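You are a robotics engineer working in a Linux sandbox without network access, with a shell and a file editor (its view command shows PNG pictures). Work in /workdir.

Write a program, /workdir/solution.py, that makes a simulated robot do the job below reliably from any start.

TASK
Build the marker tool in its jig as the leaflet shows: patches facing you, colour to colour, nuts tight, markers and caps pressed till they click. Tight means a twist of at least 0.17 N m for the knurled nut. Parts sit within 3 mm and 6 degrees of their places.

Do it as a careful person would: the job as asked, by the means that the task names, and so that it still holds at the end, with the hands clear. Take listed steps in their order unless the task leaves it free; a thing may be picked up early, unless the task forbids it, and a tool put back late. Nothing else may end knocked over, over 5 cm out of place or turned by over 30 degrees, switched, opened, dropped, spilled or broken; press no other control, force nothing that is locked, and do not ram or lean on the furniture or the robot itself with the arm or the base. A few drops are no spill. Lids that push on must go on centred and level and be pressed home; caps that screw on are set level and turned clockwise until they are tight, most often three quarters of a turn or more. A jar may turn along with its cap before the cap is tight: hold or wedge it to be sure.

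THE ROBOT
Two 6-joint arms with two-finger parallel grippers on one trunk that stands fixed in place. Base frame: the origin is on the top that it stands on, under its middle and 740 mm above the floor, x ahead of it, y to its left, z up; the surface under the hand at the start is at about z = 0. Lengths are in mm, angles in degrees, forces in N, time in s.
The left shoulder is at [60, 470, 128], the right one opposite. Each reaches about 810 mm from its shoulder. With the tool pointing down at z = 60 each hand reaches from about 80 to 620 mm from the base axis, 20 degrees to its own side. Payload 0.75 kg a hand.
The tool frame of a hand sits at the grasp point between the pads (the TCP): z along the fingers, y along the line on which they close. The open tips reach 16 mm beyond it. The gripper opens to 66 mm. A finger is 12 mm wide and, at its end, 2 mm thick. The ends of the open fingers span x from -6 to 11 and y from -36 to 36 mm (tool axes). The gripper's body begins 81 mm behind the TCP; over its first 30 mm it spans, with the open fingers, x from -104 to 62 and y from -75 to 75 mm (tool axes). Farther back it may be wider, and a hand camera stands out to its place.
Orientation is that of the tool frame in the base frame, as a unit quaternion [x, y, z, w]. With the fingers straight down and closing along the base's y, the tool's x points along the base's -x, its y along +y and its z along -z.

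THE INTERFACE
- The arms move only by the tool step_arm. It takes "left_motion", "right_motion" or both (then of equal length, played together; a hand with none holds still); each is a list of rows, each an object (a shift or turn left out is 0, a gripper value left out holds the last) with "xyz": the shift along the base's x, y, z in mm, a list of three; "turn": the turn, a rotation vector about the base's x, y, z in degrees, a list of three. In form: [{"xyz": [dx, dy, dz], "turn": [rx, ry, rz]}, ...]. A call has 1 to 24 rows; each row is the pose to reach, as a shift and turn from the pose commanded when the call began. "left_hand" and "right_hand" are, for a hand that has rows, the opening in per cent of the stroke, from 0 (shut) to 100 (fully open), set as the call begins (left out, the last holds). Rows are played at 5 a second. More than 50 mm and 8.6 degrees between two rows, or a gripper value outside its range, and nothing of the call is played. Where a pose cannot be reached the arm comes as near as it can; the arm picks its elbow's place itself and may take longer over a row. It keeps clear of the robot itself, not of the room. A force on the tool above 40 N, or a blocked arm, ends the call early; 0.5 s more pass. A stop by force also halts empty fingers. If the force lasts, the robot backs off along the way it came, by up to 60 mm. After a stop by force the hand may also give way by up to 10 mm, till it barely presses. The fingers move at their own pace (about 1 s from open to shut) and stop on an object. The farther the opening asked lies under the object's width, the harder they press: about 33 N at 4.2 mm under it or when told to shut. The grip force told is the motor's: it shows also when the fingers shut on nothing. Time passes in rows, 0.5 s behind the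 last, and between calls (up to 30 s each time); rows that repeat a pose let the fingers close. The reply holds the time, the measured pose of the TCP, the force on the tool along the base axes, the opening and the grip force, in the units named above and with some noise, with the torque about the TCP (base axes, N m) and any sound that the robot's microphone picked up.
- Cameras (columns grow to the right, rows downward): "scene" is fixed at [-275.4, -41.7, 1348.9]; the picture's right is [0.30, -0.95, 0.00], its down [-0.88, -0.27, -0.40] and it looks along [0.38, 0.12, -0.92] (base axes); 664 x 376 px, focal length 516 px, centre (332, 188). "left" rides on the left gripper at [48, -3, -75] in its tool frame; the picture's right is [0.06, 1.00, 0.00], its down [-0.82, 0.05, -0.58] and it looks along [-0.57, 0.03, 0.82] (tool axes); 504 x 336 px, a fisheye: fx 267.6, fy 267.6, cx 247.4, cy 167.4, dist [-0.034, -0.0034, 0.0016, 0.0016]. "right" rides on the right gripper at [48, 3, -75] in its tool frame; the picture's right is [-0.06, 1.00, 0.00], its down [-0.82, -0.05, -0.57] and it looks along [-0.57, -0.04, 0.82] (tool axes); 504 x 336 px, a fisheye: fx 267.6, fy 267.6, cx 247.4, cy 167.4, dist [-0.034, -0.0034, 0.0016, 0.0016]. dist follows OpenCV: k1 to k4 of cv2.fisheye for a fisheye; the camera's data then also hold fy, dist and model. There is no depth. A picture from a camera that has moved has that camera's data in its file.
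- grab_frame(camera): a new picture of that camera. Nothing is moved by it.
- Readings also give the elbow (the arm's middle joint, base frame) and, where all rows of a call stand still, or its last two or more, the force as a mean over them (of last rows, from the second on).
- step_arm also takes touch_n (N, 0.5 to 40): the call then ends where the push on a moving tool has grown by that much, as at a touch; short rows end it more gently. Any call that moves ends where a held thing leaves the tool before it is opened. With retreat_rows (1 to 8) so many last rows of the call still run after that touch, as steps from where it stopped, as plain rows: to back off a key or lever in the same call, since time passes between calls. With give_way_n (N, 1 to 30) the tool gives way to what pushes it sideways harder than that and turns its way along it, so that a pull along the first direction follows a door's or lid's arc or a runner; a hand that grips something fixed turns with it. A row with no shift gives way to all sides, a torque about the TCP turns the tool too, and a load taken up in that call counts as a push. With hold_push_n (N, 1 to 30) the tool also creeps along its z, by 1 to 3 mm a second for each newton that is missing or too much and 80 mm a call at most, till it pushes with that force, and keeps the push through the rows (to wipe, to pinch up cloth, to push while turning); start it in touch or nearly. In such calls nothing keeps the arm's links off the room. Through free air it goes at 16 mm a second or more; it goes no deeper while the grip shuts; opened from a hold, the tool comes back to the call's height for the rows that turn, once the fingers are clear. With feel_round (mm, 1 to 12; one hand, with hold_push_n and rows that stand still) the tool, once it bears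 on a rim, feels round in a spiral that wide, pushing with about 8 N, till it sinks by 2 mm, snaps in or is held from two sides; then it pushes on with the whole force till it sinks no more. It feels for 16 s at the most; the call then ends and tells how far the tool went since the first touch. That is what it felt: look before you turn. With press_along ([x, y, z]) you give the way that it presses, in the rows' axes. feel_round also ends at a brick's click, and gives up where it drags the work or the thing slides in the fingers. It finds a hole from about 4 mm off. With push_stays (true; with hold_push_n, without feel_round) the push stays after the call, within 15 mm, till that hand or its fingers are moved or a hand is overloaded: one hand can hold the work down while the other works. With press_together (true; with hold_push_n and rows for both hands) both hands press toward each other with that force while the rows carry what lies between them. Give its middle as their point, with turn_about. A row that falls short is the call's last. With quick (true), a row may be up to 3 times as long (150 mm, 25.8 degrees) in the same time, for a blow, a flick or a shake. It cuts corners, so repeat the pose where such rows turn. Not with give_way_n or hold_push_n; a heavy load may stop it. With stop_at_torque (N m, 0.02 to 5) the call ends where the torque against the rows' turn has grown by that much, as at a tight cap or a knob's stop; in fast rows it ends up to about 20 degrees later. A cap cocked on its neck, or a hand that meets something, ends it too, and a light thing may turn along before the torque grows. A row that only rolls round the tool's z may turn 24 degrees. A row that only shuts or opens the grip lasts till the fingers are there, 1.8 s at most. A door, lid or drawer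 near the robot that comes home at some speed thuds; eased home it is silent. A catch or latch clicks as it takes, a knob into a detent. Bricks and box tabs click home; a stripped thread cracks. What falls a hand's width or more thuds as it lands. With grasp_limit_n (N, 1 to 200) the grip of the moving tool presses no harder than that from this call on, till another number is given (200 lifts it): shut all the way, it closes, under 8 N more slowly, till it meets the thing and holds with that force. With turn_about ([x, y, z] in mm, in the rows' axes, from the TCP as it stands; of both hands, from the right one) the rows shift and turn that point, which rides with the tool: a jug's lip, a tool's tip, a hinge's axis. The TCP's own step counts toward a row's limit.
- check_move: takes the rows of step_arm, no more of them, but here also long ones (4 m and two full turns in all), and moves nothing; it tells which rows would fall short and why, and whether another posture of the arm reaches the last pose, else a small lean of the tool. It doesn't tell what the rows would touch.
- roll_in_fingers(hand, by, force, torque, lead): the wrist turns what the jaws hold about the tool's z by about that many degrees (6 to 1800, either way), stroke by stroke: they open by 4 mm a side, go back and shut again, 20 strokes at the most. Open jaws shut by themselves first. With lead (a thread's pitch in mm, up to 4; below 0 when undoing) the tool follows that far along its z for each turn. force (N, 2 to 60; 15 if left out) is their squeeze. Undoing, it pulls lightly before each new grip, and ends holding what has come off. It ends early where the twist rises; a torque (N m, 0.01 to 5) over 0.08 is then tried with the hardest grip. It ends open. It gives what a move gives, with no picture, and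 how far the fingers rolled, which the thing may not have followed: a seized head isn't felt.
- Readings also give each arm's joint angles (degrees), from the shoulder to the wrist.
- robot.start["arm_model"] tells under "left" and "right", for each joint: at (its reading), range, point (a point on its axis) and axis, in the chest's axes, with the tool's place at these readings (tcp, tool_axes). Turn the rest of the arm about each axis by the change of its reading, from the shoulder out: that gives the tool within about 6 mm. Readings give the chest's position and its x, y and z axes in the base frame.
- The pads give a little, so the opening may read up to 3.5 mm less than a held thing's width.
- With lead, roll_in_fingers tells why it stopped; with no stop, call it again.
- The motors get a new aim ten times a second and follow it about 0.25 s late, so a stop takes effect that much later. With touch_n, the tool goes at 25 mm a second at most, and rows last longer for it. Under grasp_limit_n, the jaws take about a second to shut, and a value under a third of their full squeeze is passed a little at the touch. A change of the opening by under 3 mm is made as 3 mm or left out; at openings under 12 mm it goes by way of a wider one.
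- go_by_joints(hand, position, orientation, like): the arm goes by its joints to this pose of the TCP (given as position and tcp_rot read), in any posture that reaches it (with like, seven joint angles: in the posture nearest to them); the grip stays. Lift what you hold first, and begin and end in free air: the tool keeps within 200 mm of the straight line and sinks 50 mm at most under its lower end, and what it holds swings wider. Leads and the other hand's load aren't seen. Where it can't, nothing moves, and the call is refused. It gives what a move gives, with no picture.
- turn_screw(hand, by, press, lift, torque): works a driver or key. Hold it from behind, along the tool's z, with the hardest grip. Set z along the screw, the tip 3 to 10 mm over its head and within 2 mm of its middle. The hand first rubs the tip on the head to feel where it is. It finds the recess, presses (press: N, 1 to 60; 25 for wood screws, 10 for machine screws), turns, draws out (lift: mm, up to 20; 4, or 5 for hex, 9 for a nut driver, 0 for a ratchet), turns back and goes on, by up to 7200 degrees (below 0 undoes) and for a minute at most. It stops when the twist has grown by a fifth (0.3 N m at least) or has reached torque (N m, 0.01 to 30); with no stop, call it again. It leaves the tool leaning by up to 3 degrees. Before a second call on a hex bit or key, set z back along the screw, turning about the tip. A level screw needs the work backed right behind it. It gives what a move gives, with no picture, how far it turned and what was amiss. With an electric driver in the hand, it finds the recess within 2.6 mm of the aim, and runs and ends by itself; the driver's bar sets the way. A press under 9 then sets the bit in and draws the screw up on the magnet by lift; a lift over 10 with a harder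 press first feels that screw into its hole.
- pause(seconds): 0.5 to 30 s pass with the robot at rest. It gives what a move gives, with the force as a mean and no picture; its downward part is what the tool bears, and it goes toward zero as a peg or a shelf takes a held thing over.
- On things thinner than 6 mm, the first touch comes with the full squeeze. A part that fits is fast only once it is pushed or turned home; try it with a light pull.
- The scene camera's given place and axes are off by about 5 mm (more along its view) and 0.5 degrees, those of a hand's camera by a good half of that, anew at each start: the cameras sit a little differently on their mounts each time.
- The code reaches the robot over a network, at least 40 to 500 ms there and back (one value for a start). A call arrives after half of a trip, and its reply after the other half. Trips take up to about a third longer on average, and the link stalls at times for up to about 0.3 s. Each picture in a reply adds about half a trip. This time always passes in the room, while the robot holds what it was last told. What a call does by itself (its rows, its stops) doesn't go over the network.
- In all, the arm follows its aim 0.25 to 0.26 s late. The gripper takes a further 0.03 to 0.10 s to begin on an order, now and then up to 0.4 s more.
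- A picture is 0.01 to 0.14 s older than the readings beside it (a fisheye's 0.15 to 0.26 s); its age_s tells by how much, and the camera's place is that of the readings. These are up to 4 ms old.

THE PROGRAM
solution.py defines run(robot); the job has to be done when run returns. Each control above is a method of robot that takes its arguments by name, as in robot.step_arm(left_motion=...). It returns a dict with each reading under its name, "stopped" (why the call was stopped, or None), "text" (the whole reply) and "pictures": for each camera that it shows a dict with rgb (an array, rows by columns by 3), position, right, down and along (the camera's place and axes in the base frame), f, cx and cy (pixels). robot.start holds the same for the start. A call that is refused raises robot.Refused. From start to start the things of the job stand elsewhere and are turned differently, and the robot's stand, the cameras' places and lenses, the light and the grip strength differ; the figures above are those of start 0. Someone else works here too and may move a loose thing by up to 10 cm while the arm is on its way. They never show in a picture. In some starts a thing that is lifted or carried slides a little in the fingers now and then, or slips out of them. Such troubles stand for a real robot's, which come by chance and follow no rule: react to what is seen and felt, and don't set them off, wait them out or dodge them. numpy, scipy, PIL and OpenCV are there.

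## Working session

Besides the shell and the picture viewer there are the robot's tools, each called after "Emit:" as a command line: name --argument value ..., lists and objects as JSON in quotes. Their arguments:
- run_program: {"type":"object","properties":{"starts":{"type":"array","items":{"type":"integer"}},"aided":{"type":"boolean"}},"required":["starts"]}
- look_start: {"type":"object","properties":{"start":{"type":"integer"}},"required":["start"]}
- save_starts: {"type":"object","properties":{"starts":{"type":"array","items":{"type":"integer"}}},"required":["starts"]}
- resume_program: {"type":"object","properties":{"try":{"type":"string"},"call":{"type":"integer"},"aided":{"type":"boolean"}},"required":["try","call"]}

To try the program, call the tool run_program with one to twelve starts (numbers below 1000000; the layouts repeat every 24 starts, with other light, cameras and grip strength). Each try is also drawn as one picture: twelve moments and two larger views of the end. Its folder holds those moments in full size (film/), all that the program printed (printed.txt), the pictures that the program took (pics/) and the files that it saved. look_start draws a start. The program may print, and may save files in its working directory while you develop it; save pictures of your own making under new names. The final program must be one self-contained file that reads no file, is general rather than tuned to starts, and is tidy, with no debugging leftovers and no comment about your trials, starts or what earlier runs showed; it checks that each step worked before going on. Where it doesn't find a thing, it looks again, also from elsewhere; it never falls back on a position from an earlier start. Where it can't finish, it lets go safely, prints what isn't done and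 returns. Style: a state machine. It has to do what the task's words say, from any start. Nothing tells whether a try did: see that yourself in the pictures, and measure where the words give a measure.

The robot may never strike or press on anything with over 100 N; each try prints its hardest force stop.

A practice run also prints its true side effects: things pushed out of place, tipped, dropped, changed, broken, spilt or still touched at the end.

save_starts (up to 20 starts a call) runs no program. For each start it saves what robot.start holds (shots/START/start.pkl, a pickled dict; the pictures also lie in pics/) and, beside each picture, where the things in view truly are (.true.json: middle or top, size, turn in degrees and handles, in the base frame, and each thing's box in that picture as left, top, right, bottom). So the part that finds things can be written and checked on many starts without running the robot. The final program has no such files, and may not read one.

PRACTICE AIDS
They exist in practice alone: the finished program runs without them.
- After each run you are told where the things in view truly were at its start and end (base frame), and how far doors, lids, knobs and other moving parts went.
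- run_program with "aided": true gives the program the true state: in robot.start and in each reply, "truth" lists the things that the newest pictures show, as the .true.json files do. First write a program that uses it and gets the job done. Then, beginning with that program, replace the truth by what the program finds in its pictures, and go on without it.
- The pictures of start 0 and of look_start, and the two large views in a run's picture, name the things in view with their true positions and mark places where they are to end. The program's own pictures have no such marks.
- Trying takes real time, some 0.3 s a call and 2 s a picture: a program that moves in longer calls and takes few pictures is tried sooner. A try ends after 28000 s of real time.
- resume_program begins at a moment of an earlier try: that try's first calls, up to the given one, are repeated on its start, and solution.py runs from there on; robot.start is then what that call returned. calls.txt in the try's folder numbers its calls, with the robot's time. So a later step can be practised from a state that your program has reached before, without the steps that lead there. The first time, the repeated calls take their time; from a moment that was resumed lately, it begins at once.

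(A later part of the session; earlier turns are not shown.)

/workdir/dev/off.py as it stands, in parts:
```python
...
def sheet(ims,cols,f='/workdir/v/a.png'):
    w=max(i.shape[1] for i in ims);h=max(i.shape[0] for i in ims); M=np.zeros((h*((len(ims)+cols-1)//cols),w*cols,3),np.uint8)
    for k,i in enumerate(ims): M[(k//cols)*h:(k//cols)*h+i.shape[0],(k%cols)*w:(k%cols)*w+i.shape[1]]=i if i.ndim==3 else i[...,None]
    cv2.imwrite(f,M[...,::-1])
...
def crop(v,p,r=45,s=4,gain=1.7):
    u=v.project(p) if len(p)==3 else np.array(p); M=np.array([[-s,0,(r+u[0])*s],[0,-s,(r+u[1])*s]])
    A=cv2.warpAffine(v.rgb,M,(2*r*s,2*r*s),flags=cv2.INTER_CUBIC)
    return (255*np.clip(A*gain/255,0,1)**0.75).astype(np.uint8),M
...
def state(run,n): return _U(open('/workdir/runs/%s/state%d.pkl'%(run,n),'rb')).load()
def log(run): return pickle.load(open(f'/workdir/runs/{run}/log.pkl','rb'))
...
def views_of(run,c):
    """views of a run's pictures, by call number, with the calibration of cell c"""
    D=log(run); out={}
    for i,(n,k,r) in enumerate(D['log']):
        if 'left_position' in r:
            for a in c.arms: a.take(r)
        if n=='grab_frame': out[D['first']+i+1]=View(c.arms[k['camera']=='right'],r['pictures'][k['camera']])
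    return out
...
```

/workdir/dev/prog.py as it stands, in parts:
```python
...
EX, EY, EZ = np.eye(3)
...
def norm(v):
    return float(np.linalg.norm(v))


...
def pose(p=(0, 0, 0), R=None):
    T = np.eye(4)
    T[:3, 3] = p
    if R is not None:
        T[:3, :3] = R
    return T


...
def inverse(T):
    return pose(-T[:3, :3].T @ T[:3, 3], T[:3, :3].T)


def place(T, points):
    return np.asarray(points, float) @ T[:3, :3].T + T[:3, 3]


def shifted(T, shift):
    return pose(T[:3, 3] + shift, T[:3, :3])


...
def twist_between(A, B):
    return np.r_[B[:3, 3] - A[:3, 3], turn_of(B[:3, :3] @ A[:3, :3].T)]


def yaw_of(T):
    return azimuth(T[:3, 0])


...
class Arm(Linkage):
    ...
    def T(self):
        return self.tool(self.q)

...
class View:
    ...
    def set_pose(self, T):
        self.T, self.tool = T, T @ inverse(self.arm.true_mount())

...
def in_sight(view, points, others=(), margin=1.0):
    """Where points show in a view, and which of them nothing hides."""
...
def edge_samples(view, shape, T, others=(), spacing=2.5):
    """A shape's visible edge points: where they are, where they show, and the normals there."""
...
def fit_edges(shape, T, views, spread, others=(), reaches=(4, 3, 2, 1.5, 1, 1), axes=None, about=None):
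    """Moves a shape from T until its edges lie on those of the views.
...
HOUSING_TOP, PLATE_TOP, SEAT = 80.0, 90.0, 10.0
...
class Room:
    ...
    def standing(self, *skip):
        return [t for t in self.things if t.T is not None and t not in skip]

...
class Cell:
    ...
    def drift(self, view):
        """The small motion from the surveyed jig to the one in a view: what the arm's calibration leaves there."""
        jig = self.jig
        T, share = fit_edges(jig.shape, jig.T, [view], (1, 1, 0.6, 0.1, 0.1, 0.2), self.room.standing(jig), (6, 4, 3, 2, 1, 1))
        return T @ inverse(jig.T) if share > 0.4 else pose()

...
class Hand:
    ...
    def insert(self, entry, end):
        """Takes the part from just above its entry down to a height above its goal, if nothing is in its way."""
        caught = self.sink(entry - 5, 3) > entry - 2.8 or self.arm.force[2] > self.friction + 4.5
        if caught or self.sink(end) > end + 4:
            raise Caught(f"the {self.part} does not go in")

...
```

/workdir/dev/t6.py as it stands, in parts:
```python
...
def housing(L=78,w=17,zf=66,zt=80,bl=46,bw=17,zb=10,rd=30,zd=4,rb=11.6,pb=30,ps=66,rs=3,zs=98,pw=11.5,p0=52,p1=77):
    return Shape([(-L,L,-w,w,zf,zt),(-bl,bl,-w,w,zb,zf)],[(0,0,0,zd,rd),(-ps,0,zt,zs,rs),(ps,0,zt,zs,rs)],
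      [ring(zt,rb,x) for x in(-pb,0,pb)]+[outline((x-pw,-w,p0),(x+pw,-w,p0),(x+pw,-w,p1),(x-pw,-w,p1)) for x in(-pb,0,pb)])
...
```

```bash
cd /workdir; cat src/k_cell.py; cat dev/harness.py dev/build.py dev/x9.py dev/x10.py dev/ed.py dev/brief.sh dev/off.py
```

```text
# ------------------------------------------------------------------ the cell

PARK = {"left": (300, 470, 260), "right": (300, -470, 260)}
# Place of the tool, heading of the camera, lean and its heading.
SURVEY = {
    "left": [((190, 270, 200), -15, -20, -5), ((180, 140, 210), 0, -25, -20), ((190, 260, 210), 25, 20, -155),
             ((350, 110, 180), 70, 25, -110), ((420, 470, 210), 155, -25, 170), ((340, 420, 210), 25, -25, 30),
             ((260, 440, 220), 15, -20, 0), ((410, 460, 190), 25, 30, -145), ((220, 430, 180), -45, 0, 0),
             ((170, 80, 210), 125, 30, -35), ((390, 280, 210), 165, 20, -20), ((410, 490, 250), -170, 30, 20)],
    "right": [((390, -110, 230), -65, 20, 100), ((390, -40, 200), -35, 25, 130), ((160, 30, 200), 5, 20, 160),
              ((170, -110, 220), 95, -20, 90), ((310, -100, 190), 95, -20, 85), ((320, -180, 190), 100, 5, -55),
              ((350, -170, 200), 160, 20, -35), ((410, -100, 230), -180, 30, -25)],
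}


class Cell:
    """The two arms in their room, and what they have found there."""

    def __init__(self, robot):
        self.robot, self.room = robot, Room()
        self.left, self.right = self.arms = [Arm(self, side) for side in ("left", "right")]
        self.views, self.combings, self.clicks = [], 0, 0
        self.jig = None

    def call(self, name, **arguments):
        reply = getattr(self.robot, name)(**arguments)
        if reply.get("heard"): print("  HEARD", reply["heard"])  # DEV
        self.clicks += any(word in str(reply.get("heard")) for word in ("snap", "click"))
        if "left_position" in reply:
            for arm in self.arms:
                arm.take(reply)
                if arm.load is not None:
                    arm.load.T = arm.T @ arm.hold
        return reply

    def picture(self, arm):
        return View(arm, self.call("grab_frame", camera=arm.side)["pictures"][arm.side])

    def travel(self, arm, q, rest=2, width=None):
        """Goes to joint readings through free air, after the other arm has made room."""
        for other in self.arms:
            if other is not arm and q is not None:
                self.park(other)
        self.go(arm, q, rest, width)

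    def park(self, arm):
        if norm(arm.T[:3, 3] - PARK[arm.side]) > 40:
            self.go(arm, reachable(arm, pose(PARK[arm.side], tool_turn(0))), 0)

    def go(self, arm, q, rest, width=None):
        way = None if q is None else self.room.way(arm, q, max(arm.width, width or 0))
        if way is None:
            raise Trouble(f"the {arm.side} arm has no free way")
        arm.follow(way, rest=rest, width=width)

    def look_from(self, arm, q):
        self.travel(arm, q, width=66 if arm.load is None else None)
        return self.picture(arm)

    def arm_for(self, point):
        return self.left if point[1] > -30 else self.right

    def look_at(self, point, looks, far=150.0, skip=(), slant=5):
        """Views of a point along about the given headings."""
        arm, views = self.arm_for(point), []
        for look in looks:
            q = viewpoint(self.room, arm, point, look, far, skip, slant)
            if q is not None and self.room.way(arm, q, 66, False) is not None:
                views.append(self.look_from(arm, q))
        return views

    def look_over(self):
        """Views of the whole bench, with both hands."""
        views = []
        for arm in self.arms:
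            for point, *turns in SURVEY[arm.side]:
                for lift in (0, 50):
                    q = reachable(arm, pose(point + lift * EZ, tool_turn(*turns)))
                    if q is not None and self.room.clearance(arm, q, 66) > 5 and self.room.way(arm, q, 66, False) is not None:
                        views.append(self.look_from(arm, q))
                        break
        return views

    def comb(self):
        """Closer views of the whole bench, from other sides each time."""
        self.combings += 1
        views = []
        for row, y in enumerate(range(540, -240, -130)):
            for column, x in enumerate((150, 310, 470)[::1 - 2 * (row % 2)]):
                point = np.array([x, y, 0.0])
                swing = wrap(100 * (row + column) + 70 * self.combings, 240)
                views += self.look_at(point, [azimuth(point - self.arm_for(point).shoulder) + swing], 240, self.room.things)
        return views

    def add(self, kind, T, colour=None, shape=None):
        self.room.things.append(Thing(kind, shape or SHAPES[kind], T, colour))
        return self.room.things[-1]

    def survey(self):
        """Looks over the bench with both hands, calibrates the arms and finds the large things."""
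        room = self.room
        unknown = [self.add("bench", pose(), shape=Shape([(30, 600, -700, 600, 0, 135)])),
                   self.add("leaflet", pose((455, 200, 0), about(1, 30)), shape=Shape([(0, 10, -260, 260, 0, 330)]))]
        try:
            self.views = self.look_over()
        finally:
            room.things = [t for t in room.things if t not in unknown]
        points = calibrate(self.arms, self.views)
        for arm in self.arms:
            balance_colours(arm, self.views)
        jig, share = find_big("jig", Chart(self.views, (80, 420, 0, 400)), [], yaws=range(78, 103, 3))
        if share < 0.4:
            raise Trouble("the jig was not found")
        for arm in self.arms:
            arm.fix[14] -= jig[2, 3]
        for view in self.views:
            view.set_pose(shifted(view.T, -jig[2, 3] * EZ))
        self.jig = self.add("jig", flat_pose(*jig[:2, 3], 0, yaw_of(jig) - 180))
        bench = self.jig.T @ flat_pose(0, 0, 0, 90)
        room.wall = place(bench, (0, 436, 0))[1]
        self.add("other kit", bench, shape=Shape([(-60, 215, -900, -405, 0, 80), (250, 420, -900, -535, 0, 260)]))
        room.things.append(find_leaflet(bench, points - jig[2, 3] * EZ, self.views, room.standing()))
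        chart = Chart(self.views, step=2.5)
        for kind, yaws in (("marker rack", range(-150, -30, 4)), ("plate rack", range(-150, -30, 4))):
            T, share = find_big(kind, chart, room.standing(), yaws=yaws)
            if share > 0.35:
                self.add(kind, T)

    def drift(self, view):
        """The small motion from the surveyed jig to the one in a view: what the arm's calibration leaves there."""
        jig = self.jig
        T, share = fit_edges(jig.shape, jig.T, [view], (1, 1, 0.6, 0.1, 0.1, 0.2), self.room.standing(jig), (6, 4, 3, 2, 1, 1))
        return T @ inverse(jig.T) if share > 0.4 else pose()

    @property
    def holes(self):
        return [t.T @ pose((x, 0, 8.5)) for t in self.room.things if t.kind == "marker rack" for x in (-52, 0, 52)]

    def fill_rack(self, markers):
        """Takes markers that did not show to stand in the rack's other holes, till a closer look tells."""
        free = [T for T in self.holes if all(m.T is None or norm(m.T - T) > 5 for m in markers)]
        for marker, T in zip([m for m in markers if m.T is None], free):
            marker.T = T

    def detect(self, lost, views, bounds=BENCH, blanks=()):
        """Looks for lost parts in the views, the plainest kinds first. Blanks are places known to be empty."""
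        room, fine, coarse = self.room, Chart(views, bounds, 2.0), Chart(views, bounds, 3.0)
        of = lambda *kinds: [part for part in lost if part.kind in kinds and part.T is None]
        for part in lost:
            part.T = None
        for part in of("housing"):
            T, share = find_big("housing", fine, room.standing(), yaws=range(0, 180, 4))
            if share > 0.4:
                others = room.standing()
                part.T = max((T, T @ flat_pose(0, 0, 0, 180)), key=lambda T: patches_match(T, views, others))
        for part in of("plate"):
            T, share = find_big("plate", fine, room.standing(), (16.0, 0.0), range(0, 180, 4))
            part.T = T if share > 0.4 else None
        for part in of("marker"):
            shown = [colour_shown(part, T, views, room.standing()) for T in self.holes]
            part.T = self.holes[np.argmax(shown)] if max(shown, default=0) > 0.3 else None
        if of("nut"):
            for part, (found, likeness) in zip(of("nut"), find_nuts(fine, room.standing())):
                part.T = found.T if likeness > 0.5 else None
        for colour in COLOURS + (None,):
            wanted = [part for part in of("plunger", "cap", "marker", "spring") if part.colour == colour]
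            kinds = sorted({part.kind for part in wanted})
            readings = find_blobs(coarse, kinds, colour, room.standing(), 5 if colour else 10) if wanted else []
            for found, contrast in readings:
                part = next((part for part in wanted if part.kind == found.kind and part.T is None), None)
                if part is not None and contrast > 0.4 and all(norm(found.middle - p) > 15 for p in blanks):
                    part.T = found.T


# ---- development harness
import pickle as _pk, time as _tm, threading as _th, os as _os, sys as _sys, faulthandler as _fh, traceback as _tb, io as _io
np.set_printoptions(suppress=True,precision=2,linewidth=170)
class _Rec:
    def __init__(s,robot):
        s._r=robot; s.start=robot.start; s.Refused=robot.Refused; s.log=[]; s.truth=robot.start.get('truth'); s.first=0; s.cell=None; s.time=0
    def __getattr__(s,name):
        if name.startswith('_'): raise AttributeError(name)
        def f(**k):
            r=getattr(s._r,name)(**k); s.truth=r.get('truth',s.truth); s.time=r.get('time_s',s.time); d=dict(r)
            if s.cell is not None: d['_arms']=[dict(aim_q=a.aim_q.copy(),fix=a.fix.copy(),hold=a.hold,load=str(a.load)) for a in s.cell.arms]
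            s.log.append((name,k,d)); return r
        return f
    def save(s):
        _pk.dump(dict(start=s.start,log=s.log,first=s.first),open('log.pkl','wb'))
class _P(_pk.Pickler):
    def persistent_id(s,o):
        if isinstance(o,_Rec): return 'robot'
        if isinstance(o,Shape):
            for k,v in SHAPES.items():
                if v is o: return 'shape:'+k
        if isinstance(o,dict) and any(isinstance(k,tuple) or k in('open','chroma') for k in o) and all(isinstance(v,(np.ndarray,tuple)) for v in o.values()): return 'cache'
        if isinstance(o,type) and o.__module__==Thing.__module__: return 'class:'+o.__name__
class _U(_pk.Unpickler):
    def persistent_load(s,k):
        return s.robot if k=='robot' else {} if k=='cache' else SHAPES[k[6:]] if k.startswith('shape:') else globals()[k[6:]]
def _keep(R,obj,note=''):
    n=R.first+len(R.log); _P(open('state%d.pkl'%n,'wb')).dump(obj); print('[%d t=%.0f] %s'%(n,R.time,note))
def _restore(R,run,n):
    u=_U(open('/workdir/runs/%s/state%d.pkl'%(run,n),'rb')); u.robot=R; R.first=n; o=u.load()
    c=o[0] if isinstance(o,tuple) else getattr(o,'cell',o); R.cell=c
    for a in c.arms:
        a.astray=bool(np.any(a.astray)); was=a.read[:3,3]; a.take(R.start)
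        if norm(was-a.read[:3,3])>3: print('REPLAY DIVERGED',a.side,was,a.read[:3,3]); a.forget_aim()
    return o
_run0=run
def run(robot):
    R=_Rec(robot); t0=_tm.time()
    def dog():
        _tm.sleep(_LIMIT); print('WATCHDOG'); _sys.stdout.flush(); _fh.dump_traceback(); R.save(); _os._exit(3)
    _th.Thread(target=dog,daemon=True).start()
    try: _run0(R)
    except Exception: print(_tb.format_exc()[-1500:])
    finally:
        R.save(); print('real %.0f s cpu %.0f s'%(_tm.time()-t0,_tm.process_time()))
import sys,glob
src=''.join(open(f).read() for f in sorted(glob.glob('/workdir/src/*.py')))
extra=''.join(open('/workdir/dev/'+f).read() for f in sys.argv[1:])
open('/workdir/solution.py','w').write(src+'\n'+extra+open('/workdir/dev/harness.py').read())
compile(open('/workdir/solution.py').read(),'s','exec')
_LIMIT=1700
def _STOP(job,where=None): return job.step.troubles>2
def run(robot):
    job=Job(robot); robot.cell=job.cell; job.run()
_LIMIT=1500
def _STOP(job,where=None): return job.step.troubles>3
def run(robot):
    job=_restore(robot,'045_start84',117)
    for s in job.steps: s.catches=0
    job.housing.T=flat_pose(222.4,163.7,SEAT,yaw_of(job.housing.T))
    job.run(job.choose)
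def sub(p,a,b,n=1):
    p='/workdir/src/'+p; s=open(p).read(); assert s.count(a)>=1,(p,a); assert n==0 or s.count(a)==1,('many',p,a); open(p,'w').write(s.replace(a,b))
def between(p,a,b,new):
    p='/workdir/src/'+p; s=open(p).read(); i=s.index(a); j=s.index(b,i+1) if b else len(s); open(p,'w').write(s[:i]+new+s[j:])
#!/bin/bash
grep -vE "^  (hold|anchor|aligned|roll|nut|tighten|pick|sink|press|HEARD snap|grip)" /workdir/runs/$1*/printed.txt | cut -c1-200
import sys,pickle,glob,time,types
import numpy as np
np.set_printoptions(suppress=True,precision=2,linewidth=170)
SRC=''.join(open(f).read() for f in sorted(glob.glob('/workdir/src/*.py')))
import os; open('/workdir/dev/prog.%d'%os.getpid(),'w').write(SRC); os.replace('/workdir/dev/prog.%d'%os.getpid(),'/workdir/dev/prog.py'); sys.path.insert(0,'/workdir/dev'); sys.dont_write_bytecode=True
import prog; from prog import *
def load(name):
    D=pickle.load(open(f'/workdir/runs/{name}/log.pkl','rb'))
    cell=types.SimpleNamespace(robot=types.SimpleNamespace(start=D['start']))
    arms=[Arm(cell,h) for h in('left','right')]; views=[]
    for n,(c,k,r) in enumerate(D['log']):
        if 'left_position' in r:
            for a in arms: a.take(r)
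        if c=='grab_frame' and k['camera']!='scene':
            v=View(arms[k['camera']=='right'],r['pictures'][k['camera']]); v.call=n+1; v.truth=r.get('truth'); views.append(v)
    return arms,views,D
def sheet(ims,cols,f='/workdir/v/a.png'):
    w=max(i.shape[1] for i in ims);h=max(i.shape[0] for i in ims); M=np.zeros((h*((len(ims)+cols-1)//cols),w*cols,3),np.uint8)
    for k,i in enumerate(ims): M[(k//cols)*h:(k//cols)*h+i.shape[0],(k%cols)*w:(k%cols)*w+i.shape[1]]=i if i.ndim==3 else i[...,None]
    cv2.imwrite(f,M[...,::-1])
def ortho(views,o,ex,ey,w,h,s=5,mincos=0.5,grid=10,gain=1.6):
    o,ex,ey=map(lambda a:np.array(a,float),(o,ex,ey)); n=np.cross(ex,ey)
    u,v=np.meshgrid((np.arange(int(w*s))+.5)/s-w/2,h/2-(np.arange(int(h*s))+.5)/s); P=o+u[...,None]*ex+v[...,None]*ey
    L=[sample(V.rgb,V.project(P),cv2.INTER_CUBIC) for V in views if unit(V.eye-o)@n>mincos]
    A=(255*np.clip(np.median(L,0)*gain/255,0,1)**0.75).astype(np.uint8)
    for x in np.arange(-(w//2//grid)*grid,w/2,grid):
        for y in np.arange(-(h//2//grid)*grid,h/2,grid): cv2.circle(A,(int((x+w/2)*s),int((h/2-y)*s)),1+int(x==0 and y==0),(255,255,0) if x and y else (255,0,0),-1)
    return A
def load19():
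    arms,views,D=load('009_start19'); fixes,Ts=pickle.load(open('/workdir/dev/c19.pkl','rb'))
    for a,f in zip(arms,fixes): a.fix[:]=f
    for v in views: v.locate()
    for v,T in zip(views,Ts): v.set_pose(T)
    return arms,views,D
def crop(v,p,r=45,s=4,gain=1.7):
    u=v.project(p) if len(p)==3 else np.array(p); M=np.array([[-s,0,(r+u[0])*s],[0,-s,(r+u[1])*s]])
    A=cv2.warpAffine(v.rgb,M,(2*r*s,2*r*s),flags=cv2.INTER_CUBIC)
    return (255*np.clip(A*gain/255,0,1)**0.75).astype(np.uint8),M
import os
def cal(name,n=None):
    arms,views,D=load(name); f=f'/workdir/runs/{name}/cal.pkl'; views=views[:n]
    if not os.path.exists(f):
        use=[a for a in arms if any(v.arm is a for v in views)]
        pts=calibrate(use,views); pickle.dump(([a.fix for a in arms],[v.T for v in views],pts),open(f,'wb'))
    fixes,Ts,pts=pickle.load(open(f,'rb'))
    for a,x in zip(arms,fixes): a.fix[:]=x
    for v,T in zip(views,Ts): v.locate(); v.set_pose(T)
    return arms,views,pts
RUNS=['010_start%d'%s for s in(29,32,41,47,33,36)]
def big(r): return [Thing(k,SHAPES[k],T) for k,T in pickle.load(open(f'/workdir/runs/{r}/big.pkl','rb'))]
def to_mine(r):
    from truth import truth
    TR=truth(int(r.split('start')[1])); B={t.kind:t for t in big(r)}
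    a=np.array([[t for t in TR if t['name'].endswith(n)][0]['centre'][:2] for n in('housing','plate','orange marker')]); b=np.array([B[k].T[:2,3] for k in('housing','plate','marker rack')])
    A,Bc=a-a.mean(0),b-b.mean(0); th=np.arctan2((A[:,0]*Bc[:,1]-A[:,1]*Bc[:,0]).sum(),(A*Bc).sum()); R=about(2,np.degrees(th))
    T=pose(np.r_[b.mean(0),0]-R@np.r_[a.mean(0),0],R)
    for t in TR: t['p']=place(T,t['centre'])
    return TR
import pickle as _pk
class _U(_pk.Unpickler):
    def persistent_load(s,k):
        return None if k=='robot' else {} if k=='cache' else SHAPES[k[6:]] if k.startswith('shape:') else getattr(prog,k[6:])
def state(run,n): return _U(open('/workdir/runs/%s/state%d.pkl'%(run,n),'rb')).load()
def log(run): return pickle.load(open(f'/workdir/runs/{run}/log.pkl','rb'))
def trace(run,a=0,b=None,side='left'):
    D=log(run); L=Linkage(side); k0=side=='right'; G=D['log']
    for i,(n,k,r) in list(enumerate(G))[a:b]:
        if side+'_position' not in r or n=='grab_frame': print(D['first']+i+1,n); continue
        T=pose(r[side+'_position'],Rotation.from_quat(r[side+'_tcp_rot']).as_matrix()); q=L.refine(np.delete(np.array(r[side+'_joint angles'],float),2),T)
        aim=G[min(i+1,len(G)-1)][2]['_arms'][k0]['aim_q']; L.fix=r['_arms'][k0]['fix']
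        print(D['first']+i+1,n[:4],len(k.get(side+'_motion',[])),L.tool(q)[:3,3],'d',twist_between(T,L.nominal(aim)).round(1),'dq',aim-q,'F',np.array(r.get(side+'_mean force',r[side+'_force'])),r[side+'_width'],r['stopped'] or '')
def pics(run,calls=None):
    D=log(run); return [list(r['pictures'].values())[0]['rgb'] for i,(n,k,r) in enumerate(D['log']) if n=='grab_frame' and (calls is None or D['first']+i+1 in calls)]
def bright(i,g=1.7): return (255*np.clip(i*g/255,0,1)**0.75).astype(np.uint8)
def plot(curves,w=420,h=320,title=''):
    A=np.full((h,w,3),255,np.uint8); al=np.vstack([np.c_[x,y] for x,y in curves]); lo,hi=al.min(0),al.max(0); hi=np.maximum(hi,lo+1e-6)
    f=lambda p:np.c_[20+(p[:,0]-lo[0])/(hi[0]-lo[0])*(w-40),h-20-(p[:,1]-lo[1])/(hi[1]-lo[1])*(h-50)].astype(np.int32)
    for k,(x,y) in enumerate(curves):
        P=f(np.c_[x,y]); col=[(200,0,0),(0,130,0),(0,0,220),(200,120,0),(150,0,150),(0,150,150)][k%6]; cv2.polylines(A,[P],False,col,1,cv2.LINE_AA)
        for p in P: cv2.circle(A,tuple(map(int,p)),2,col,-1)
    cv2.putText(A,'%s x %.2f..%.2f y %.2f..%.2f'%(title,lo[0],hi[0],lo[1],hi[1]),(5,15),0,0.45,(0,0,0),1,cv2.LINE_AA); return A
def views_of(run,c):
    """views of a run's pictures, by call number, with the calibration of cell c"""
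    D=log(run); out={}
    for i,(n,k,r) in enumerate(D['log']):
        if 'left_position' in r:
            for a in c.arms: a.take(r)
        if n=='grab_frame': out[D['first']+i+1]=View(c.arms[k['camera']=='right'],r['pictures'][k['camera']])
    return out
def drawn(v,th,r=45,s=4,gain=1.7,T=None):
    T=th.T if T is None else T; A,M=crop(v,place(T,th.shape.middle),r,s,gain)
    for u in edge_samples(v,th.shape,T,spacing=2.5)[1]: cv2.circle(A,tuple(int(x) for x in M@np.r_[u,1]),1,(255,0,0),-1)
    return A
```

```bash
cd /workdir; ls runs | tail -8; sed -n '/276 t=/,$p' runs/046_start84/printed.txt | cut -c1-190
```

```text
039_start26
040_start60
041_start64
042_start54
043_start54
044_start54
045_start84
046_start84
[276 t=503] plate
nut right aside cost 3.7 lean 0 43.2 43.2
  pick nut [ 0.28  0.01  0.16  0.07 -0.16  0.01] 0.6
  pick nut [ 0.2   0.11  0.28  0.05 -0.34  0.01] 0.59
  grip 22.6 [-0.53  0.66 -0.8  -0.29 -0.17  0.3 ]
  hold [-0.82 -0.03 -0.09  0.02  0.61 -0.01] 0.43 22.6
  hold [-0.74 -0.02 -1.47  0.32 -0.69 -0.  ] 0.35 22.1
  sink -0.3 [ 0.3   0.51  2.77  0.25  0.18 -0.16] [ 0.3 -3.7  7.2] None
[294 t=537] nut
nut left  cost 4.2 lean 0 43.2 43.2
  pick nut [-0.06  0.58 -0.11  0.23 -0.08 -0.02] 0.72
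  pick nut [-0.07  0.14 -0.45  0.39  0.04 -0.02] 0.67
  grip 21.1 [-0.1  -0.26 -0.77  0.21  0.08 -0.07]
  hold [-3.08  0.17  3.85  0.3  -0.27  0.  ] 0.67 21.1
  hold [-1.95  0.14  3.6   0.3   2.34 -0.01] 0.63 21.1
  anchor [-0.4  -1.17  0.37] [-0.47 -0.16 -0.39] 0.68 3.52
  hold [-1.85  0.09  3.23  0.15  2.06 -0.01] 0.63 21.1
  anchor [-0.5  -1.23  0.39] [-0.56 -0.08 -0.27] 0.68 0.55
  aligned [-0.1   0.19 11.97] [-0.24 -0.12 -0.06]
  sink 4.5 [-0.3  -0.44  7.06 -0.24  0.03 -0.19] [-0.4  1.5 13.2] None
  roll -160 [ 0.  -0.4 11.6] [0.32 0.14 0.03] 
  nut [-0.49  0.54  6.4  -0.35  0.06 -0.19] 0.62 [ 0.33  1.02 23.51]
  roll -160 [ 0.7  0.3 -0.6] [0.21 0.13 0.05] 
  nut [-1.    1.23  5.73  0.32  0.   -0.  ] 0.53 [ 0.97 -0.35 22.35]
  roll -160 [ 2.  -3.   1.1] [0.28 0.18 0.09] 
  nut [-0.74  1.28  4.59 -0.05 -0.38  0.  ] 0.59 [ 0.69 -0.3  24.  ]
  roll -159 [-0.7  1.6  0. ] [0.26 0.05 0.06] 
  nut [-0.56  1.47  3.93 -0.4  -0.19  0.  ] 0.56 [ 0.95 -0.78 22.43]
  roll -159 [ 1.   0.5 -1. ] [0.21 0.15 0.06] 
  nut [-0.27  1.51  3.08  0.04 -0.45 -0.  ] 0.59 [ 1.18 -0.65 23.3 ]
  roll -160 [-0.3  1.1 -0.7] [0.25 0.14 0.04] 
  nut [-0.51  1.62  1.67  0.13  0.12  0.  ] 0.58 [ 1.43 -0.94 22.68]
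  roll -159 [-0.6  0.9 -0.7] [ 0.05 -0.02  0.07] 
  nut [-0.24  1.52  1.18  0.3  -0.39 -0.  ] 0.58 [ 0.97 -0.91 22.63]
  roll -22 [0.  0.9 1.8] [-0.07 -0.07 -0.06] stopped in row 11 (left hand): the torque grew by the amount asked; th
  nut [ 0.85 -0.37  0.91 -0.19 -1.05  0.  ] 0.57 [-1.15  2.27 21.61]
  tighten 0.1
  tighten 0.12
  tighten 0.12
  tighten 0.03
  tighten 0.0
  tighten -0.1
  tighten 0.07
  tighten 0.18
  tighten 0.31
  tighten 0.37
  check [-0.61  0.88  0.93  0.1  -0.1   0.  ] 0.56
[374 t=684] nut
nut right aside cost 3.7 lean 0 43.2 43.2
  pick nut [ 1.84  1.13  0.13  0.19 -0.2   0.01] 0.65
  pick nut [-0.14 -0.15  0.22  0.07 -0.18 -0.01] 0.64
  grip 21.3 [ 2.92  0.95  2.9  -0.26  0.58  0.  ]
  hold [-0.13  0.23  0.3  -0.33  0.7  -0.01] 0.51 21.3
  hold [-0.24  0.24  0.84 -0.42  0.87 -0.02] 0.43 21.3
  sink -0.3 [ 0.07 -0.28 -0.09 -0.09  0.14 -0.05] [ 0.5 -1.6  7.4] None
[395 t=719] nut
nut left  cost 4.2 lean 0 43.2 43.2
  pick nut [-0.76 -1.64 -0.04 -0.04  0.06 -0.  ] 0.73
  pick nut [ 0.16  0.03 -0.17 -0.07  0.1  -0.  ] 0.74
  grip 22.7 [ 0.69  0.02  1.01  0.16 -0.06 -0.11]
  hold [-0.49  0.08  0.75  0.05  0.04  0.  ] 0.66 22.7
  hold [-0.1  -0.06  0.45  0.14  0.51  0.01] 0.67 22.7
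  anchor [-0.35 -1.51  0.26] [-1.47  0.12 -0.14] 0.64 3.81
  hold [-0.1  -0.    0.47  0.05  0.51  0.01] 0.66 22.7
  anchor [-0.28 -1.29  0.16] [-1.25 -1.71 -0.22] 0.58 3.64
  aligned [-0.15 -0.16 10.45] [ 0.17 -0.11 -0.18]
  sink 4.5 [ 0.24 -2.32  7.13 -0.64 -0.12  0.01] [ 2.1 -6.8 11.5] None
  roll -159 [-1.   1.7  2.2] [-0.08  0.04  0.01] 
  HEARD thud
  nut [-1.16 -2.77  4.97 -0.04 -0.82  0.02] 0.12 [ 0.68  1.48 21.96]
trouble: the nut is not on its stud
  check [ 2.03 -0.26 16.89  0.01  0.06 -0.  ] 0.2
  check [-1.06 -0.36 -3.24  0.05  0.08  0.  ] 0.11
trouble: the nut is not in its place
[430 t=777] nut
trouble: the nut was not found
[479 t=897] nut
trouble: the nut was not found
[519 t=1003] nut
not done: nut, teal marker, purple marker, orange marker, teal cap, purple cap, orange cap
real 500 s cpu 57 s
```

```bash
cd /workdir; grep -l "left the tool" runs/*/printed.txt runs/*/calls.txt 2>/dev/null; grep -h -E "aligned|sink 4.5|  nut " runs/04[2-4]*/printed.txt | head -70 | cut -c1-170
```

```text
runs/031_start26/printed.txt
  aligned True [-0.38  0.11 13.16] [ 0.03 -0.08 -0.17]
  aligned True [-0.24 -0.21 19.23] [ 0.19 -0.13 -0.03]
  aligned True [ 0.33 -0.04 19.98] [-0.22 -0.12 -0.04]
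  aligned True [-0.07 -0.12 19.82] [-0.04 -0.03  0.1 ]
  aligned True [ 0.04 -0.15 37.72] [-0.02  0.01  0.05]
  aligned True [ 0.2  -0.25 35.87] [-0.15  0.23  0.37]
  aligned True [ 0.21 -0.1  36.91] [-0.13 -0.05  0.38]
  aligned True [-0.22  0.06 21.91] [0.27 0.15 0.16]
  aligned True [-0.27  0.16 11.47] [-0.19 -0.1   0.16]
  sink 4.5 [ 0.4   0.15  6.18 -0.12 -0.17 -0.04] [0.6 0.7 9.4] None
  nut [ 0.25  0.22  7.28  0.37 -0.13 -0.04] 0.58 [-0.69  0.07 18.77]
  nut [-0.37  0.04  6.62 -0.22  0.3  -0.  ] 0.6 [-0.75 -0.34 20.61]
  nut [-0.58  0.21  5.23 -0.29  0.61 -0.  ] 0.58 [-0.27 -0.29 22.07]
  nut [-0.13  0.41  4.54  0.8   0.1  -0.  ] 0.59 [-0.74 -0.38 22.66]
  nut [-0.22 -0.03  3.29 -0.19  0.6  -0.  ] 0.57 [ 0.13 -0.24 23.9 ]
  nut [-0.13 -0.08  2.6   0.58  0.42 -0.  ] 0.6 [-0.09  0.22 23.17]
  nut [ 0.01 -0.24  2.08  0.45  0.38 -0.  ] 0.57 [-0.35 -0.01 23.47]
  nut [ 0.56  0.42  1.17 -0.04  0.31 -0.  ] 0.55 [-1.21  0.12 22.99]
  aligned True [-0.01  0.22 10.36] [ 0.09  0.28 -0.05]
  sink 4.5 [ 0.11 -0.35  5.6  -0.02 -0.12 -0.08] [1.1 0.  6.5] None
  nut [-1.36 -0.64  6.25 -0.13  0.09 -0.08] 0.61 [ 0.57 -0.34 20.47]
  nut [-0.91 -0.81  5.54 -0.07  0.    0.  ] 0.6 [ 0.04  0.65 23.58]
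  nut [-0.71 -1.    4.12 -0.28  0.62 -0.  ] 0.59 [ 0.5  -0.05 23.95]
  nut [-0.4  -0.75  3.56  0.49 -0.12 -0.  ] 0.59 [-0.71  1.39 21.95]
  nut [-0.38 -1.07  2.71 -0.17  0.19 -0.  ] 0.57 [-0.05 -0.01 23.3 ]
  nut [-0.65 -1.27  1.35 -0.36  0.45 -0.  ] 0.58 [ 0.28  0.38 22.56]
  nut [-0.5  -1.23  0.96  0.15 -0.1  -0.  ] 0.56 [-0.47  0.05 23.74]
  nut [-0.21 -0.08  0.49 -0.43  0.09 -0.  ] 0.55 [-0.38 -0.48 23.1 ]
  aligned True [ 0.25  0.03 42.89] [-0.01  0.06 -0.01]
  aligned True [-0.06  0.15 42.89] [ 0.11 -0.04  0.11]
  aligned True [ 0.3  -0.13 43.12] [-0.04 -0.05  0.33]
  aligned True [-0.33  0.03 39.89] [ 0.04  0.11 -0.05]
  aligned True [ 0.17 -0.09 38.63] [-0.08 -0.07  0.01]
  aligned True [-0.14 -0.05 39.59] [-0.18 -0.02  0.02]
```

```bash
cd /workdir; cat > /tmp/a.py <<'E'
import sys; sys.path.insert(0,'/workdir/dev')
from off import *
job=state('046_start84',395); c=job.cell
print('jig',c.jig.T[:3,3],yaw_of(c.jig.T)); print('hous',job.housing.T[:3,3],yaw_of(job.housing.T), place(inverse(c.jig.T),job.housing.T[:3,3]))
D=log('046_start84')
for i,(n,k,r) in enumerate(D['log']):
    N=D['first']+i+1
    if n=='grab_frame' and N in range(395,425):
        print(N,[(t['name'],t.get('centre') or t.get('middle'),t.get('turn')) for t in r['truth'] if any(w in t['name'] for w in('jig','housing','plate','nut'))])
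print(r['truth'][0])
E
python3 /tmp/a.py; grep -n "check" runs/045_start84/printed.txt | head
```

```text
jig [222.05 165.09   0.  ] -89.8617050115448
hous [222.4 163.7  10. ] -90.03549316010425 [ 1.39  0.35 10.  ]
398 [('tool housing', [220.0, 165.0, 59.0], None), ('retaining plate', [220.0, 165.0, 95.0], None), ('knurled nut', [220.0, 231.0, 108.0], None), ('knurled nut', [137.0, -21.0, 8.0], None)]
400 [('tool housing', [220.0, 165.0, 59.0], None), ('retaining plate', [220.0, 165.0, 95.0], None), ('knurled nut', [220.0, 231.0, 108.0], None), ('knurled nut', [137.0, -21.0, 8.0], None)]
406 [('tool housing', [220.0, 165.0, 59.0], None), ('retaining plate', [220.0, 165.0, 95.0], None), ('knurled nut', [220.0, 231.0, 108.0], None), ('knurled nut', [136.0, -21.0, 47.0], None)]
409 [('tool housing', [220.0, 165.0, 59.0], None), ('retaining plate', [220.0, 165.0, 95.0], None), ('knurled nut', [220.0, 231.0, 108.0], None), ('knurled nut', [221.0, 100.0, 127.0], None)]
414 [('tool housing', [220.0, 165.0, 59.0], None), ('retaining plate', [220.0, 165.0, 95.0], None), ('knurled nut', [220.0, 231.0, 108.0], None), ('knurled nut', [219.0, 100.0, 120.0], None)]
420 [('tool housing', [220.0, 165.0, 59.0], None), ('retaining plate', [220.0, 166.0, 95.0], None), ('knurled nut', [220.0, 231.0, 108.0], None), ('knurled nut', [272.0, 45.0, 12.0], None)]
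{'name': 'tool housing', 'centre': [220.0, 165.0, 59.0], 'size': [156.0, 60.0, 98.0], 'yaw': -90.0, 'tilt': 0, 'foot_top_z': [10.0, 108.0]}
24:  check [ 0.88 -1.53  2.11 -0.15 -0.61 -0.17] 0.58
82:  check [ 0.08  0.29 -3.73 -0.04  0.01 -0.  ] 0.67
83:  check [ 0.15  0.74 -2.16  0.01  0.06 -0.  ] 0.64
```

```bash
cd /workdir; sed -n '1,30p' runs/045_start84/printed.txt | cut -c1-170; ls runs/045_start84/*.pkl; sed -n '1,/276 t=/p' runs/046_start84/printed.txt | grep -E "t=|check|anchor|trouble|sink" | cut -c1-150
```

```text
924 714 [41 27 31 45 68 34 18 50 54 52 25 66 48 36 29  6 16  9 25 34] [0.06 0.07 0.06 0.02 0.02 0.03]
1255 1048 [48 37 35 51 81 67 35 67 90 77 50 86 66 53 41 11 30 21 44 58] [0.08 0.07 0.1  0.02 0.02 0.03]
[]
[45 t=73] housing
  inspect spring [230. 205.  25.] False 2 0.64
spring left aside cost 5.1 lean 10 40.4 40.4
  pick spring [ 0.  -0.8  0.   0.   0.   0. ] 0.64
  pick spring [-0.4  0.4  0.   0.   0.   0. ] 0.69
  grip 19.5 [-0.21  0.95 -0.26 -0.28 -0.07  0.  ]
  sink -0.3 [ 0.19 -0.92  0.83 -0.14 -0.02 -0.07] [-0.5  0.3  8.4] None
[67 t=151] spring
housing left  cost 3.5 lean 0 54 54
  pick housing [-0.39 -0.96  0.14  0.36  0.41 -0.02] 1
  pick housing [-0.1  -0.13 -0.04 -0.08  0.06 -0.01] 1
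  grip 33.4 [-0.27  0.48 -1.26  0.06 -0.25 -0.01]
  hold [ 0.01  0.87  0.03 -0.69 -0.02 -0.03] [0.78 0.78 0.78 0.77] 33.4
  hold [ 0.12 -0.9  -0.02  0.66  0.06 -0.05] [0.77 0.77 0.77 0.77] 33.4
  anchor [-0.51 -0.09  0.12  0.    0.    0.  ] 0.87
  hold [ 0.17 -0.85 -0.1   0.61  0.07 -0.04] [0.76 0.76 0.76 0.76] 33.4
  anchor [-0.34 -0.87  0.54  0.    0.    0.  ] 0.88
  aligned [ 0.01  0.06 12.43] [ 0.11 -0.09  0.09]
  sink 3 [-0.56 -0.15  3.2   0.2   0.13  0.14] [-0.9 -0.7  3. ] None
  sink -3 [-0.17 -0.76 -0.34 -0.04  0.04  0.16] [-0.5 -0.4 12.2] None
  check [ 0.88 -1.53  2.11 -0.15 -0.61 -0.17] 0.58
[91 t=187] housing
  inspect spring [315. 227.  15.] False 2 0.67
spring left  cost 5.0 lean 0 40.4 40.4
  pick spring [0.6 0.2 0.  0.  0.  0. ] 0.63
  pick spring [0. 0. 0. 0. 0. 0.] 0.68
  grip 19.5 [-1.39 -0.46 -0.28 -0.32 -0.41 -0.13]
runs/045_start84/log.pkl
runs/045_start84/state117.pkl
runs/045_start84/state142.pkl
runs/045_start84/state150.pkl
runs/045_start84/state158.pkl
runs/045_start84/state185.pkl
runs/045_start84/state209.pkl
runs/045_start84/state45.pkl
runs/045_start84/state67.pkl
runs/045_start84/state91.pkl
[117 t=0] spring
  anchor [-0.47 -0.76  0.26] [-0.18 -0.15 -0.09] 0.68 4.37
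  anchor [-0.45 -0.79  0.37] [-0.28 -0.38  0.03] 0.7 4.29
  sink 10.5 [ 0.39 -0.38  9.95 -0.09  0.16  0.11] [-0.4 -1.4  3.8] None
  sink 0 [0.65 0.32 0.12 0.17 0.22 0.16] [ 1.7 -0.8  4.9] None
[144 t=276] spring
trouble: the spring is not where it was
[152 t=305] spring
[160 t=318] spring
  anchor [-0.24 -0.56  0.15] [ 0.08  0.33 -0.12] 0.73 3.97
  anchor [-0.08 -1.06  0.29] [ 0.03 -0.12  0.03] 0.66 4.2
  sink 10.5 [ 0.33 -0.16  9.33 -0.04 -0.03  0.28] [-1.3  1.7  2.5] None
  sink 0 [ 0.27 -0.07  0.41  0.03  0.08 -0.07] [ 0.7 -1.1  3.7] None
[186 t=365] spring
  anchor [-0.45 -0.64  0.03] [-0.34  0.39 -0.02] 0.75 3.78
  anchor [-0.34 -0.73  0.18] [-0.24  0.42 -0.16] 0.74 3.75
  sink 28.5 [-0.33  0.03 29.09  0.04 -0.02  0.07] [ 1.  -1.8  4.7] None
  sink 0 [-0.12  0.4   1.1   0.06 -0.07  0.16] [ 0.  -1.   4.4] None
  check [ 0.07  1.05 -3.26 -0.29  0.02  0.  ] 0.67
  check [-0.14  1.56 -1.66 -0.17  0.03  0.  ] 0.69
[212 t=408] teal plunger
  anchor [-0.58 -0.69  0.04] [-0.19  0.34 -0.35] 0.75 4.26
  anchor [-0.43 -0.48  0.05] [-0.11  0.41 -0.37] 0.73 4.24
  sink 28.5 [ 0.1   0.54 29.12  0.29 -0.06  0.04] [0.  0.  3.1] None
  sink 0 [-0.22 -0.04 -0.21  0.15  0.04 -0.1 ] [ 0.1 -1.   4.5] None
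  check [ 0.09  1.12 -2.42 -0.29 -0.07  0.  ] 0.59
[234 t=442] purple plunger
  anchor [-0.77 -1.29  0.06] [-0.49  0.14 -0.77] 0.66 4.09
  anchor [-1.05 -1.28  0.06] [-0.86 -0.38 -0.71] 0.6 4.57
  sink 28.5 [-0.47 -0.37 29.13 -0.15  0.05  0.18] [ 0.2 -0.6  4.1] None
  sink 0 [-0.66 -0.05 -0.44  0.04  0.12  0.03] [0.1 1.3 2.9] None
  check [-1.01  0.   -1.95  0.06 -0.33  0.  ] 0.68
[257 t=476] orange plunger
  anchor [-0.73 -0.    0.06] [-0.72 -0.    0.06] 0.0 3.55
  anchor [-0.32 -0.03  0.51] [-0.32 -0.03  0.51] 0.0 4.05
  sink 13 [-0.33 -0.08 13.28 -0.2   0.07  0.13] [-1.  -0.4  4.6] None
  sink 0 [-0.57  0.38  0.39  0.06 -0.2  -0.43] [0.7 0.5 3.9] None
  check [-0.49  1.24 -0.69 -0.13 -0.29 -0.47] 0.71
[276 t=503] plate
```

```bash
cd /workdir; cat > /tmp/a.py <<'E'
import sys; sys.path.insert(0,'/workdir/dev')
from off import *
job=state('045_start84',91); c=job.cell
V=views_of('045_start84',c)
ns=[n for n in V if 84<n<=91]; print(ns)
h=job.housing; seat=c.jig.T@pose(SEAT*EZ)
ims=[]
for n in ns[-2:]:
    v=V[n]; d=c.drift(v); print(n,twist_between(c.jig.T,d@c.jig.T)); v.set_pose(inverse(d)@v.T)
    h.T=seat
    A,M=crop(v,place(seat,(0,0,70)),150,3)
    for th,col in((c.jig,(0,255,0)),(h,(255,0,0))):
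        for u in edge_samples(v,th.shape,th.T,c.room.standing(th),spacing=4)[1]: cv2.circle(A,tuple(int(x) for x in M@np.r_[u,1]),1,col,-1)
    ims.append(A)
vs=[V[n] for n in ns[-2:]]
for up in (0,5,10,16):
    T,s=fit_edges(h.shape,shifted(seat,up*EZ),vs,(2,2,3,2,2,2),c.room.standing(h),(6,4,3,2,1.5,1,1)); print(up,twist_between(seat,T),s)
T,s=fit_edges(h.shape,seat,vs,(.5,.5,.5,.3,.3,.3),c.room.standing(h),(2,1.5,1,1)); print(twist_between(seat,T),s)
sheet(ims,2)
E
python3 /tmp/a.py
```

```text
[89, 91]
89 [ 0.06 -1.37  0.78  0.04  0.05 -0.1 ]
91 [ 1.36  0.7   0.52 -0.01 -0.09 -0.09]
0 [ 0.64 -0.17 -0.11  0.2  -0.3   0.08] 0.6873015026905482
5 [ 0.64 -0.17 -0.1   0.2  -0.3   0.08] 0.6875284402240645
10 [ 0.67 -0.71  5.04 -0.42 -0.83  0.49] 0.2993467967955055
16 [ 0.76 -0.58 15.34  0.16 -0.55  0.11] 0.22440030965526406
[ 0.58 -0.21 -0.1   0.16 -0.25  0.05] 0.6865183184662835
```

View /workdir/v/a.png

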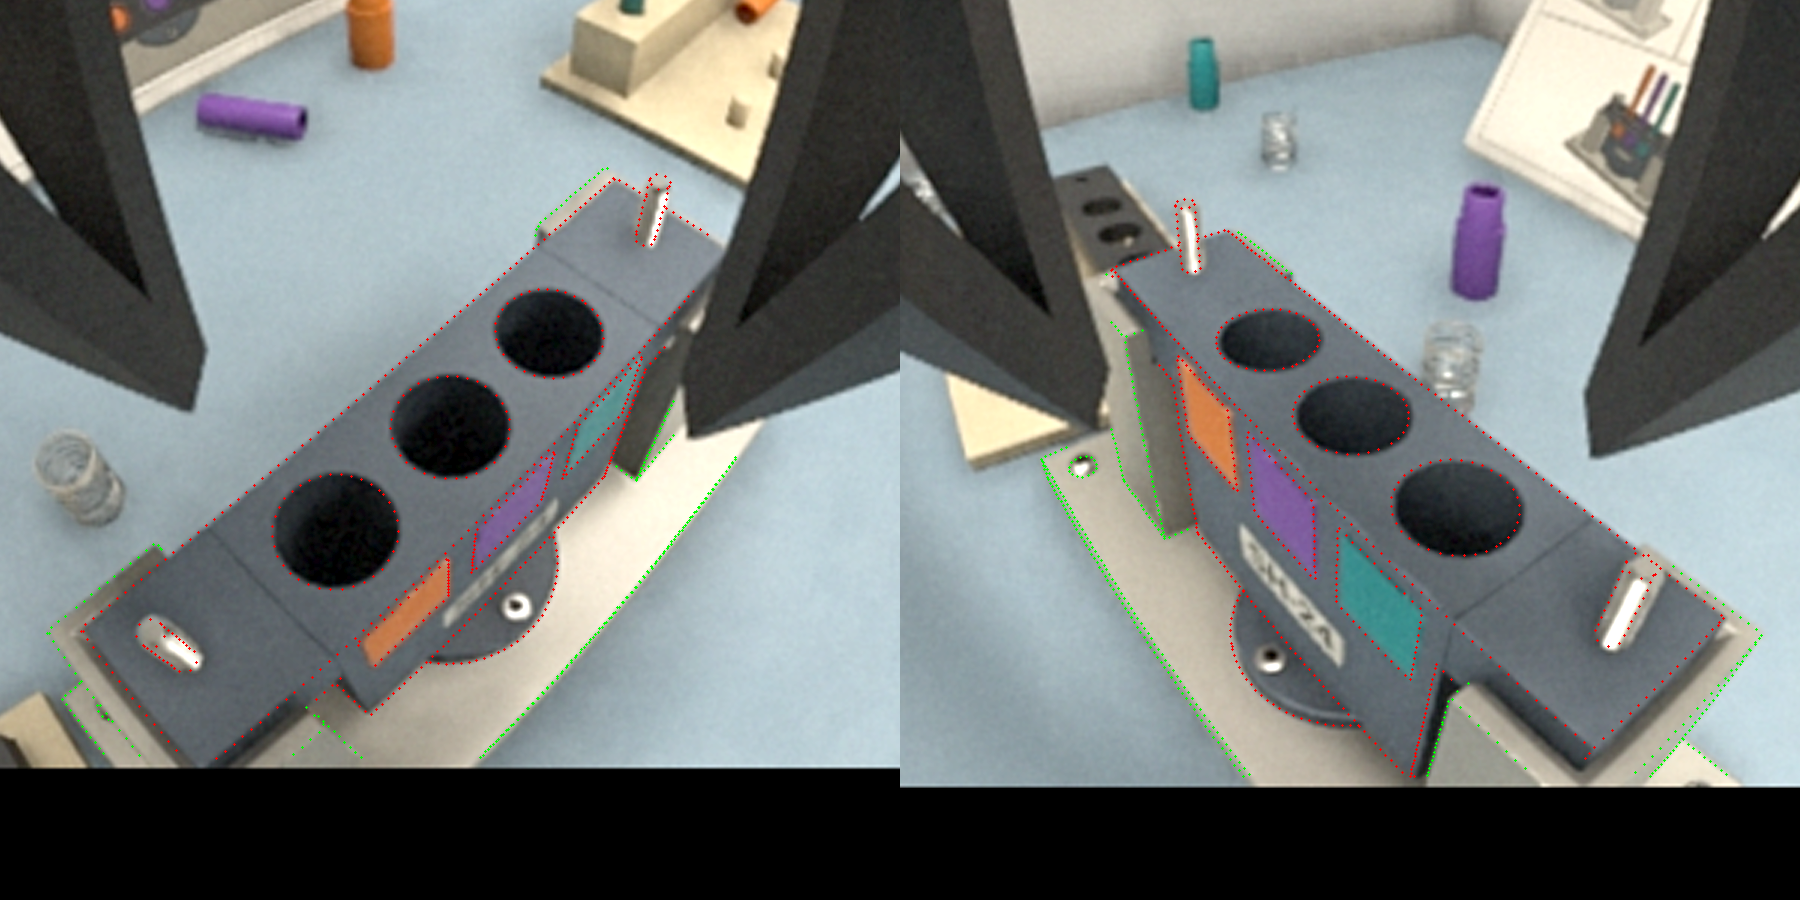

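```bash
cd /workdir; cat > /tmp/a.py <<'E'
import sys; sys.path.insert(0,'/workdir/dev')
from off import *
job=state('046_start84',430); c=job.cell
V=views_of('046_start84',c)
p=np.array([275,46,11.])
vs=[(n,v) for n,v in V.items() if n>424 and in_sight(v,p[None],c.room.standing())[1][0]]
vs.sort(key=lambda a:norm(a[1].eye-p))
print([(n,round(norm(v.eye-p))) for n,v in vs])
sheet([crop(v,p,24,7)[0] for n,v in vs[:15]],5)
D=log('046_start84')
for n,k,r in D['log'][-60:]:
    for t in r.get('truth') or []:
        if 'nut' in t['name'] and t['centre'][2]<50: last=t
print(last)
E
python3 /tmp/a.py
```

```text
[(470, 227), (433, 227), (504, 232), (510, 238), (426, 244), (439, 247), (435, 255), (468, 256), (506, 259), (430, 267), (477, 268), (472, 271), (508, 277), (464, 282), (517, 295), (519, 296), (462, 342), (498, 390), (475, 407)]
{'name': 'knurled nut', 'centre': [273.0, 46.0, 11.0], 'size': [24.0, 24.0, 16.0], 'yaw': 12.0, 'tilt': 90, 'foot_top_z': [-5.0, 27.0]}
```

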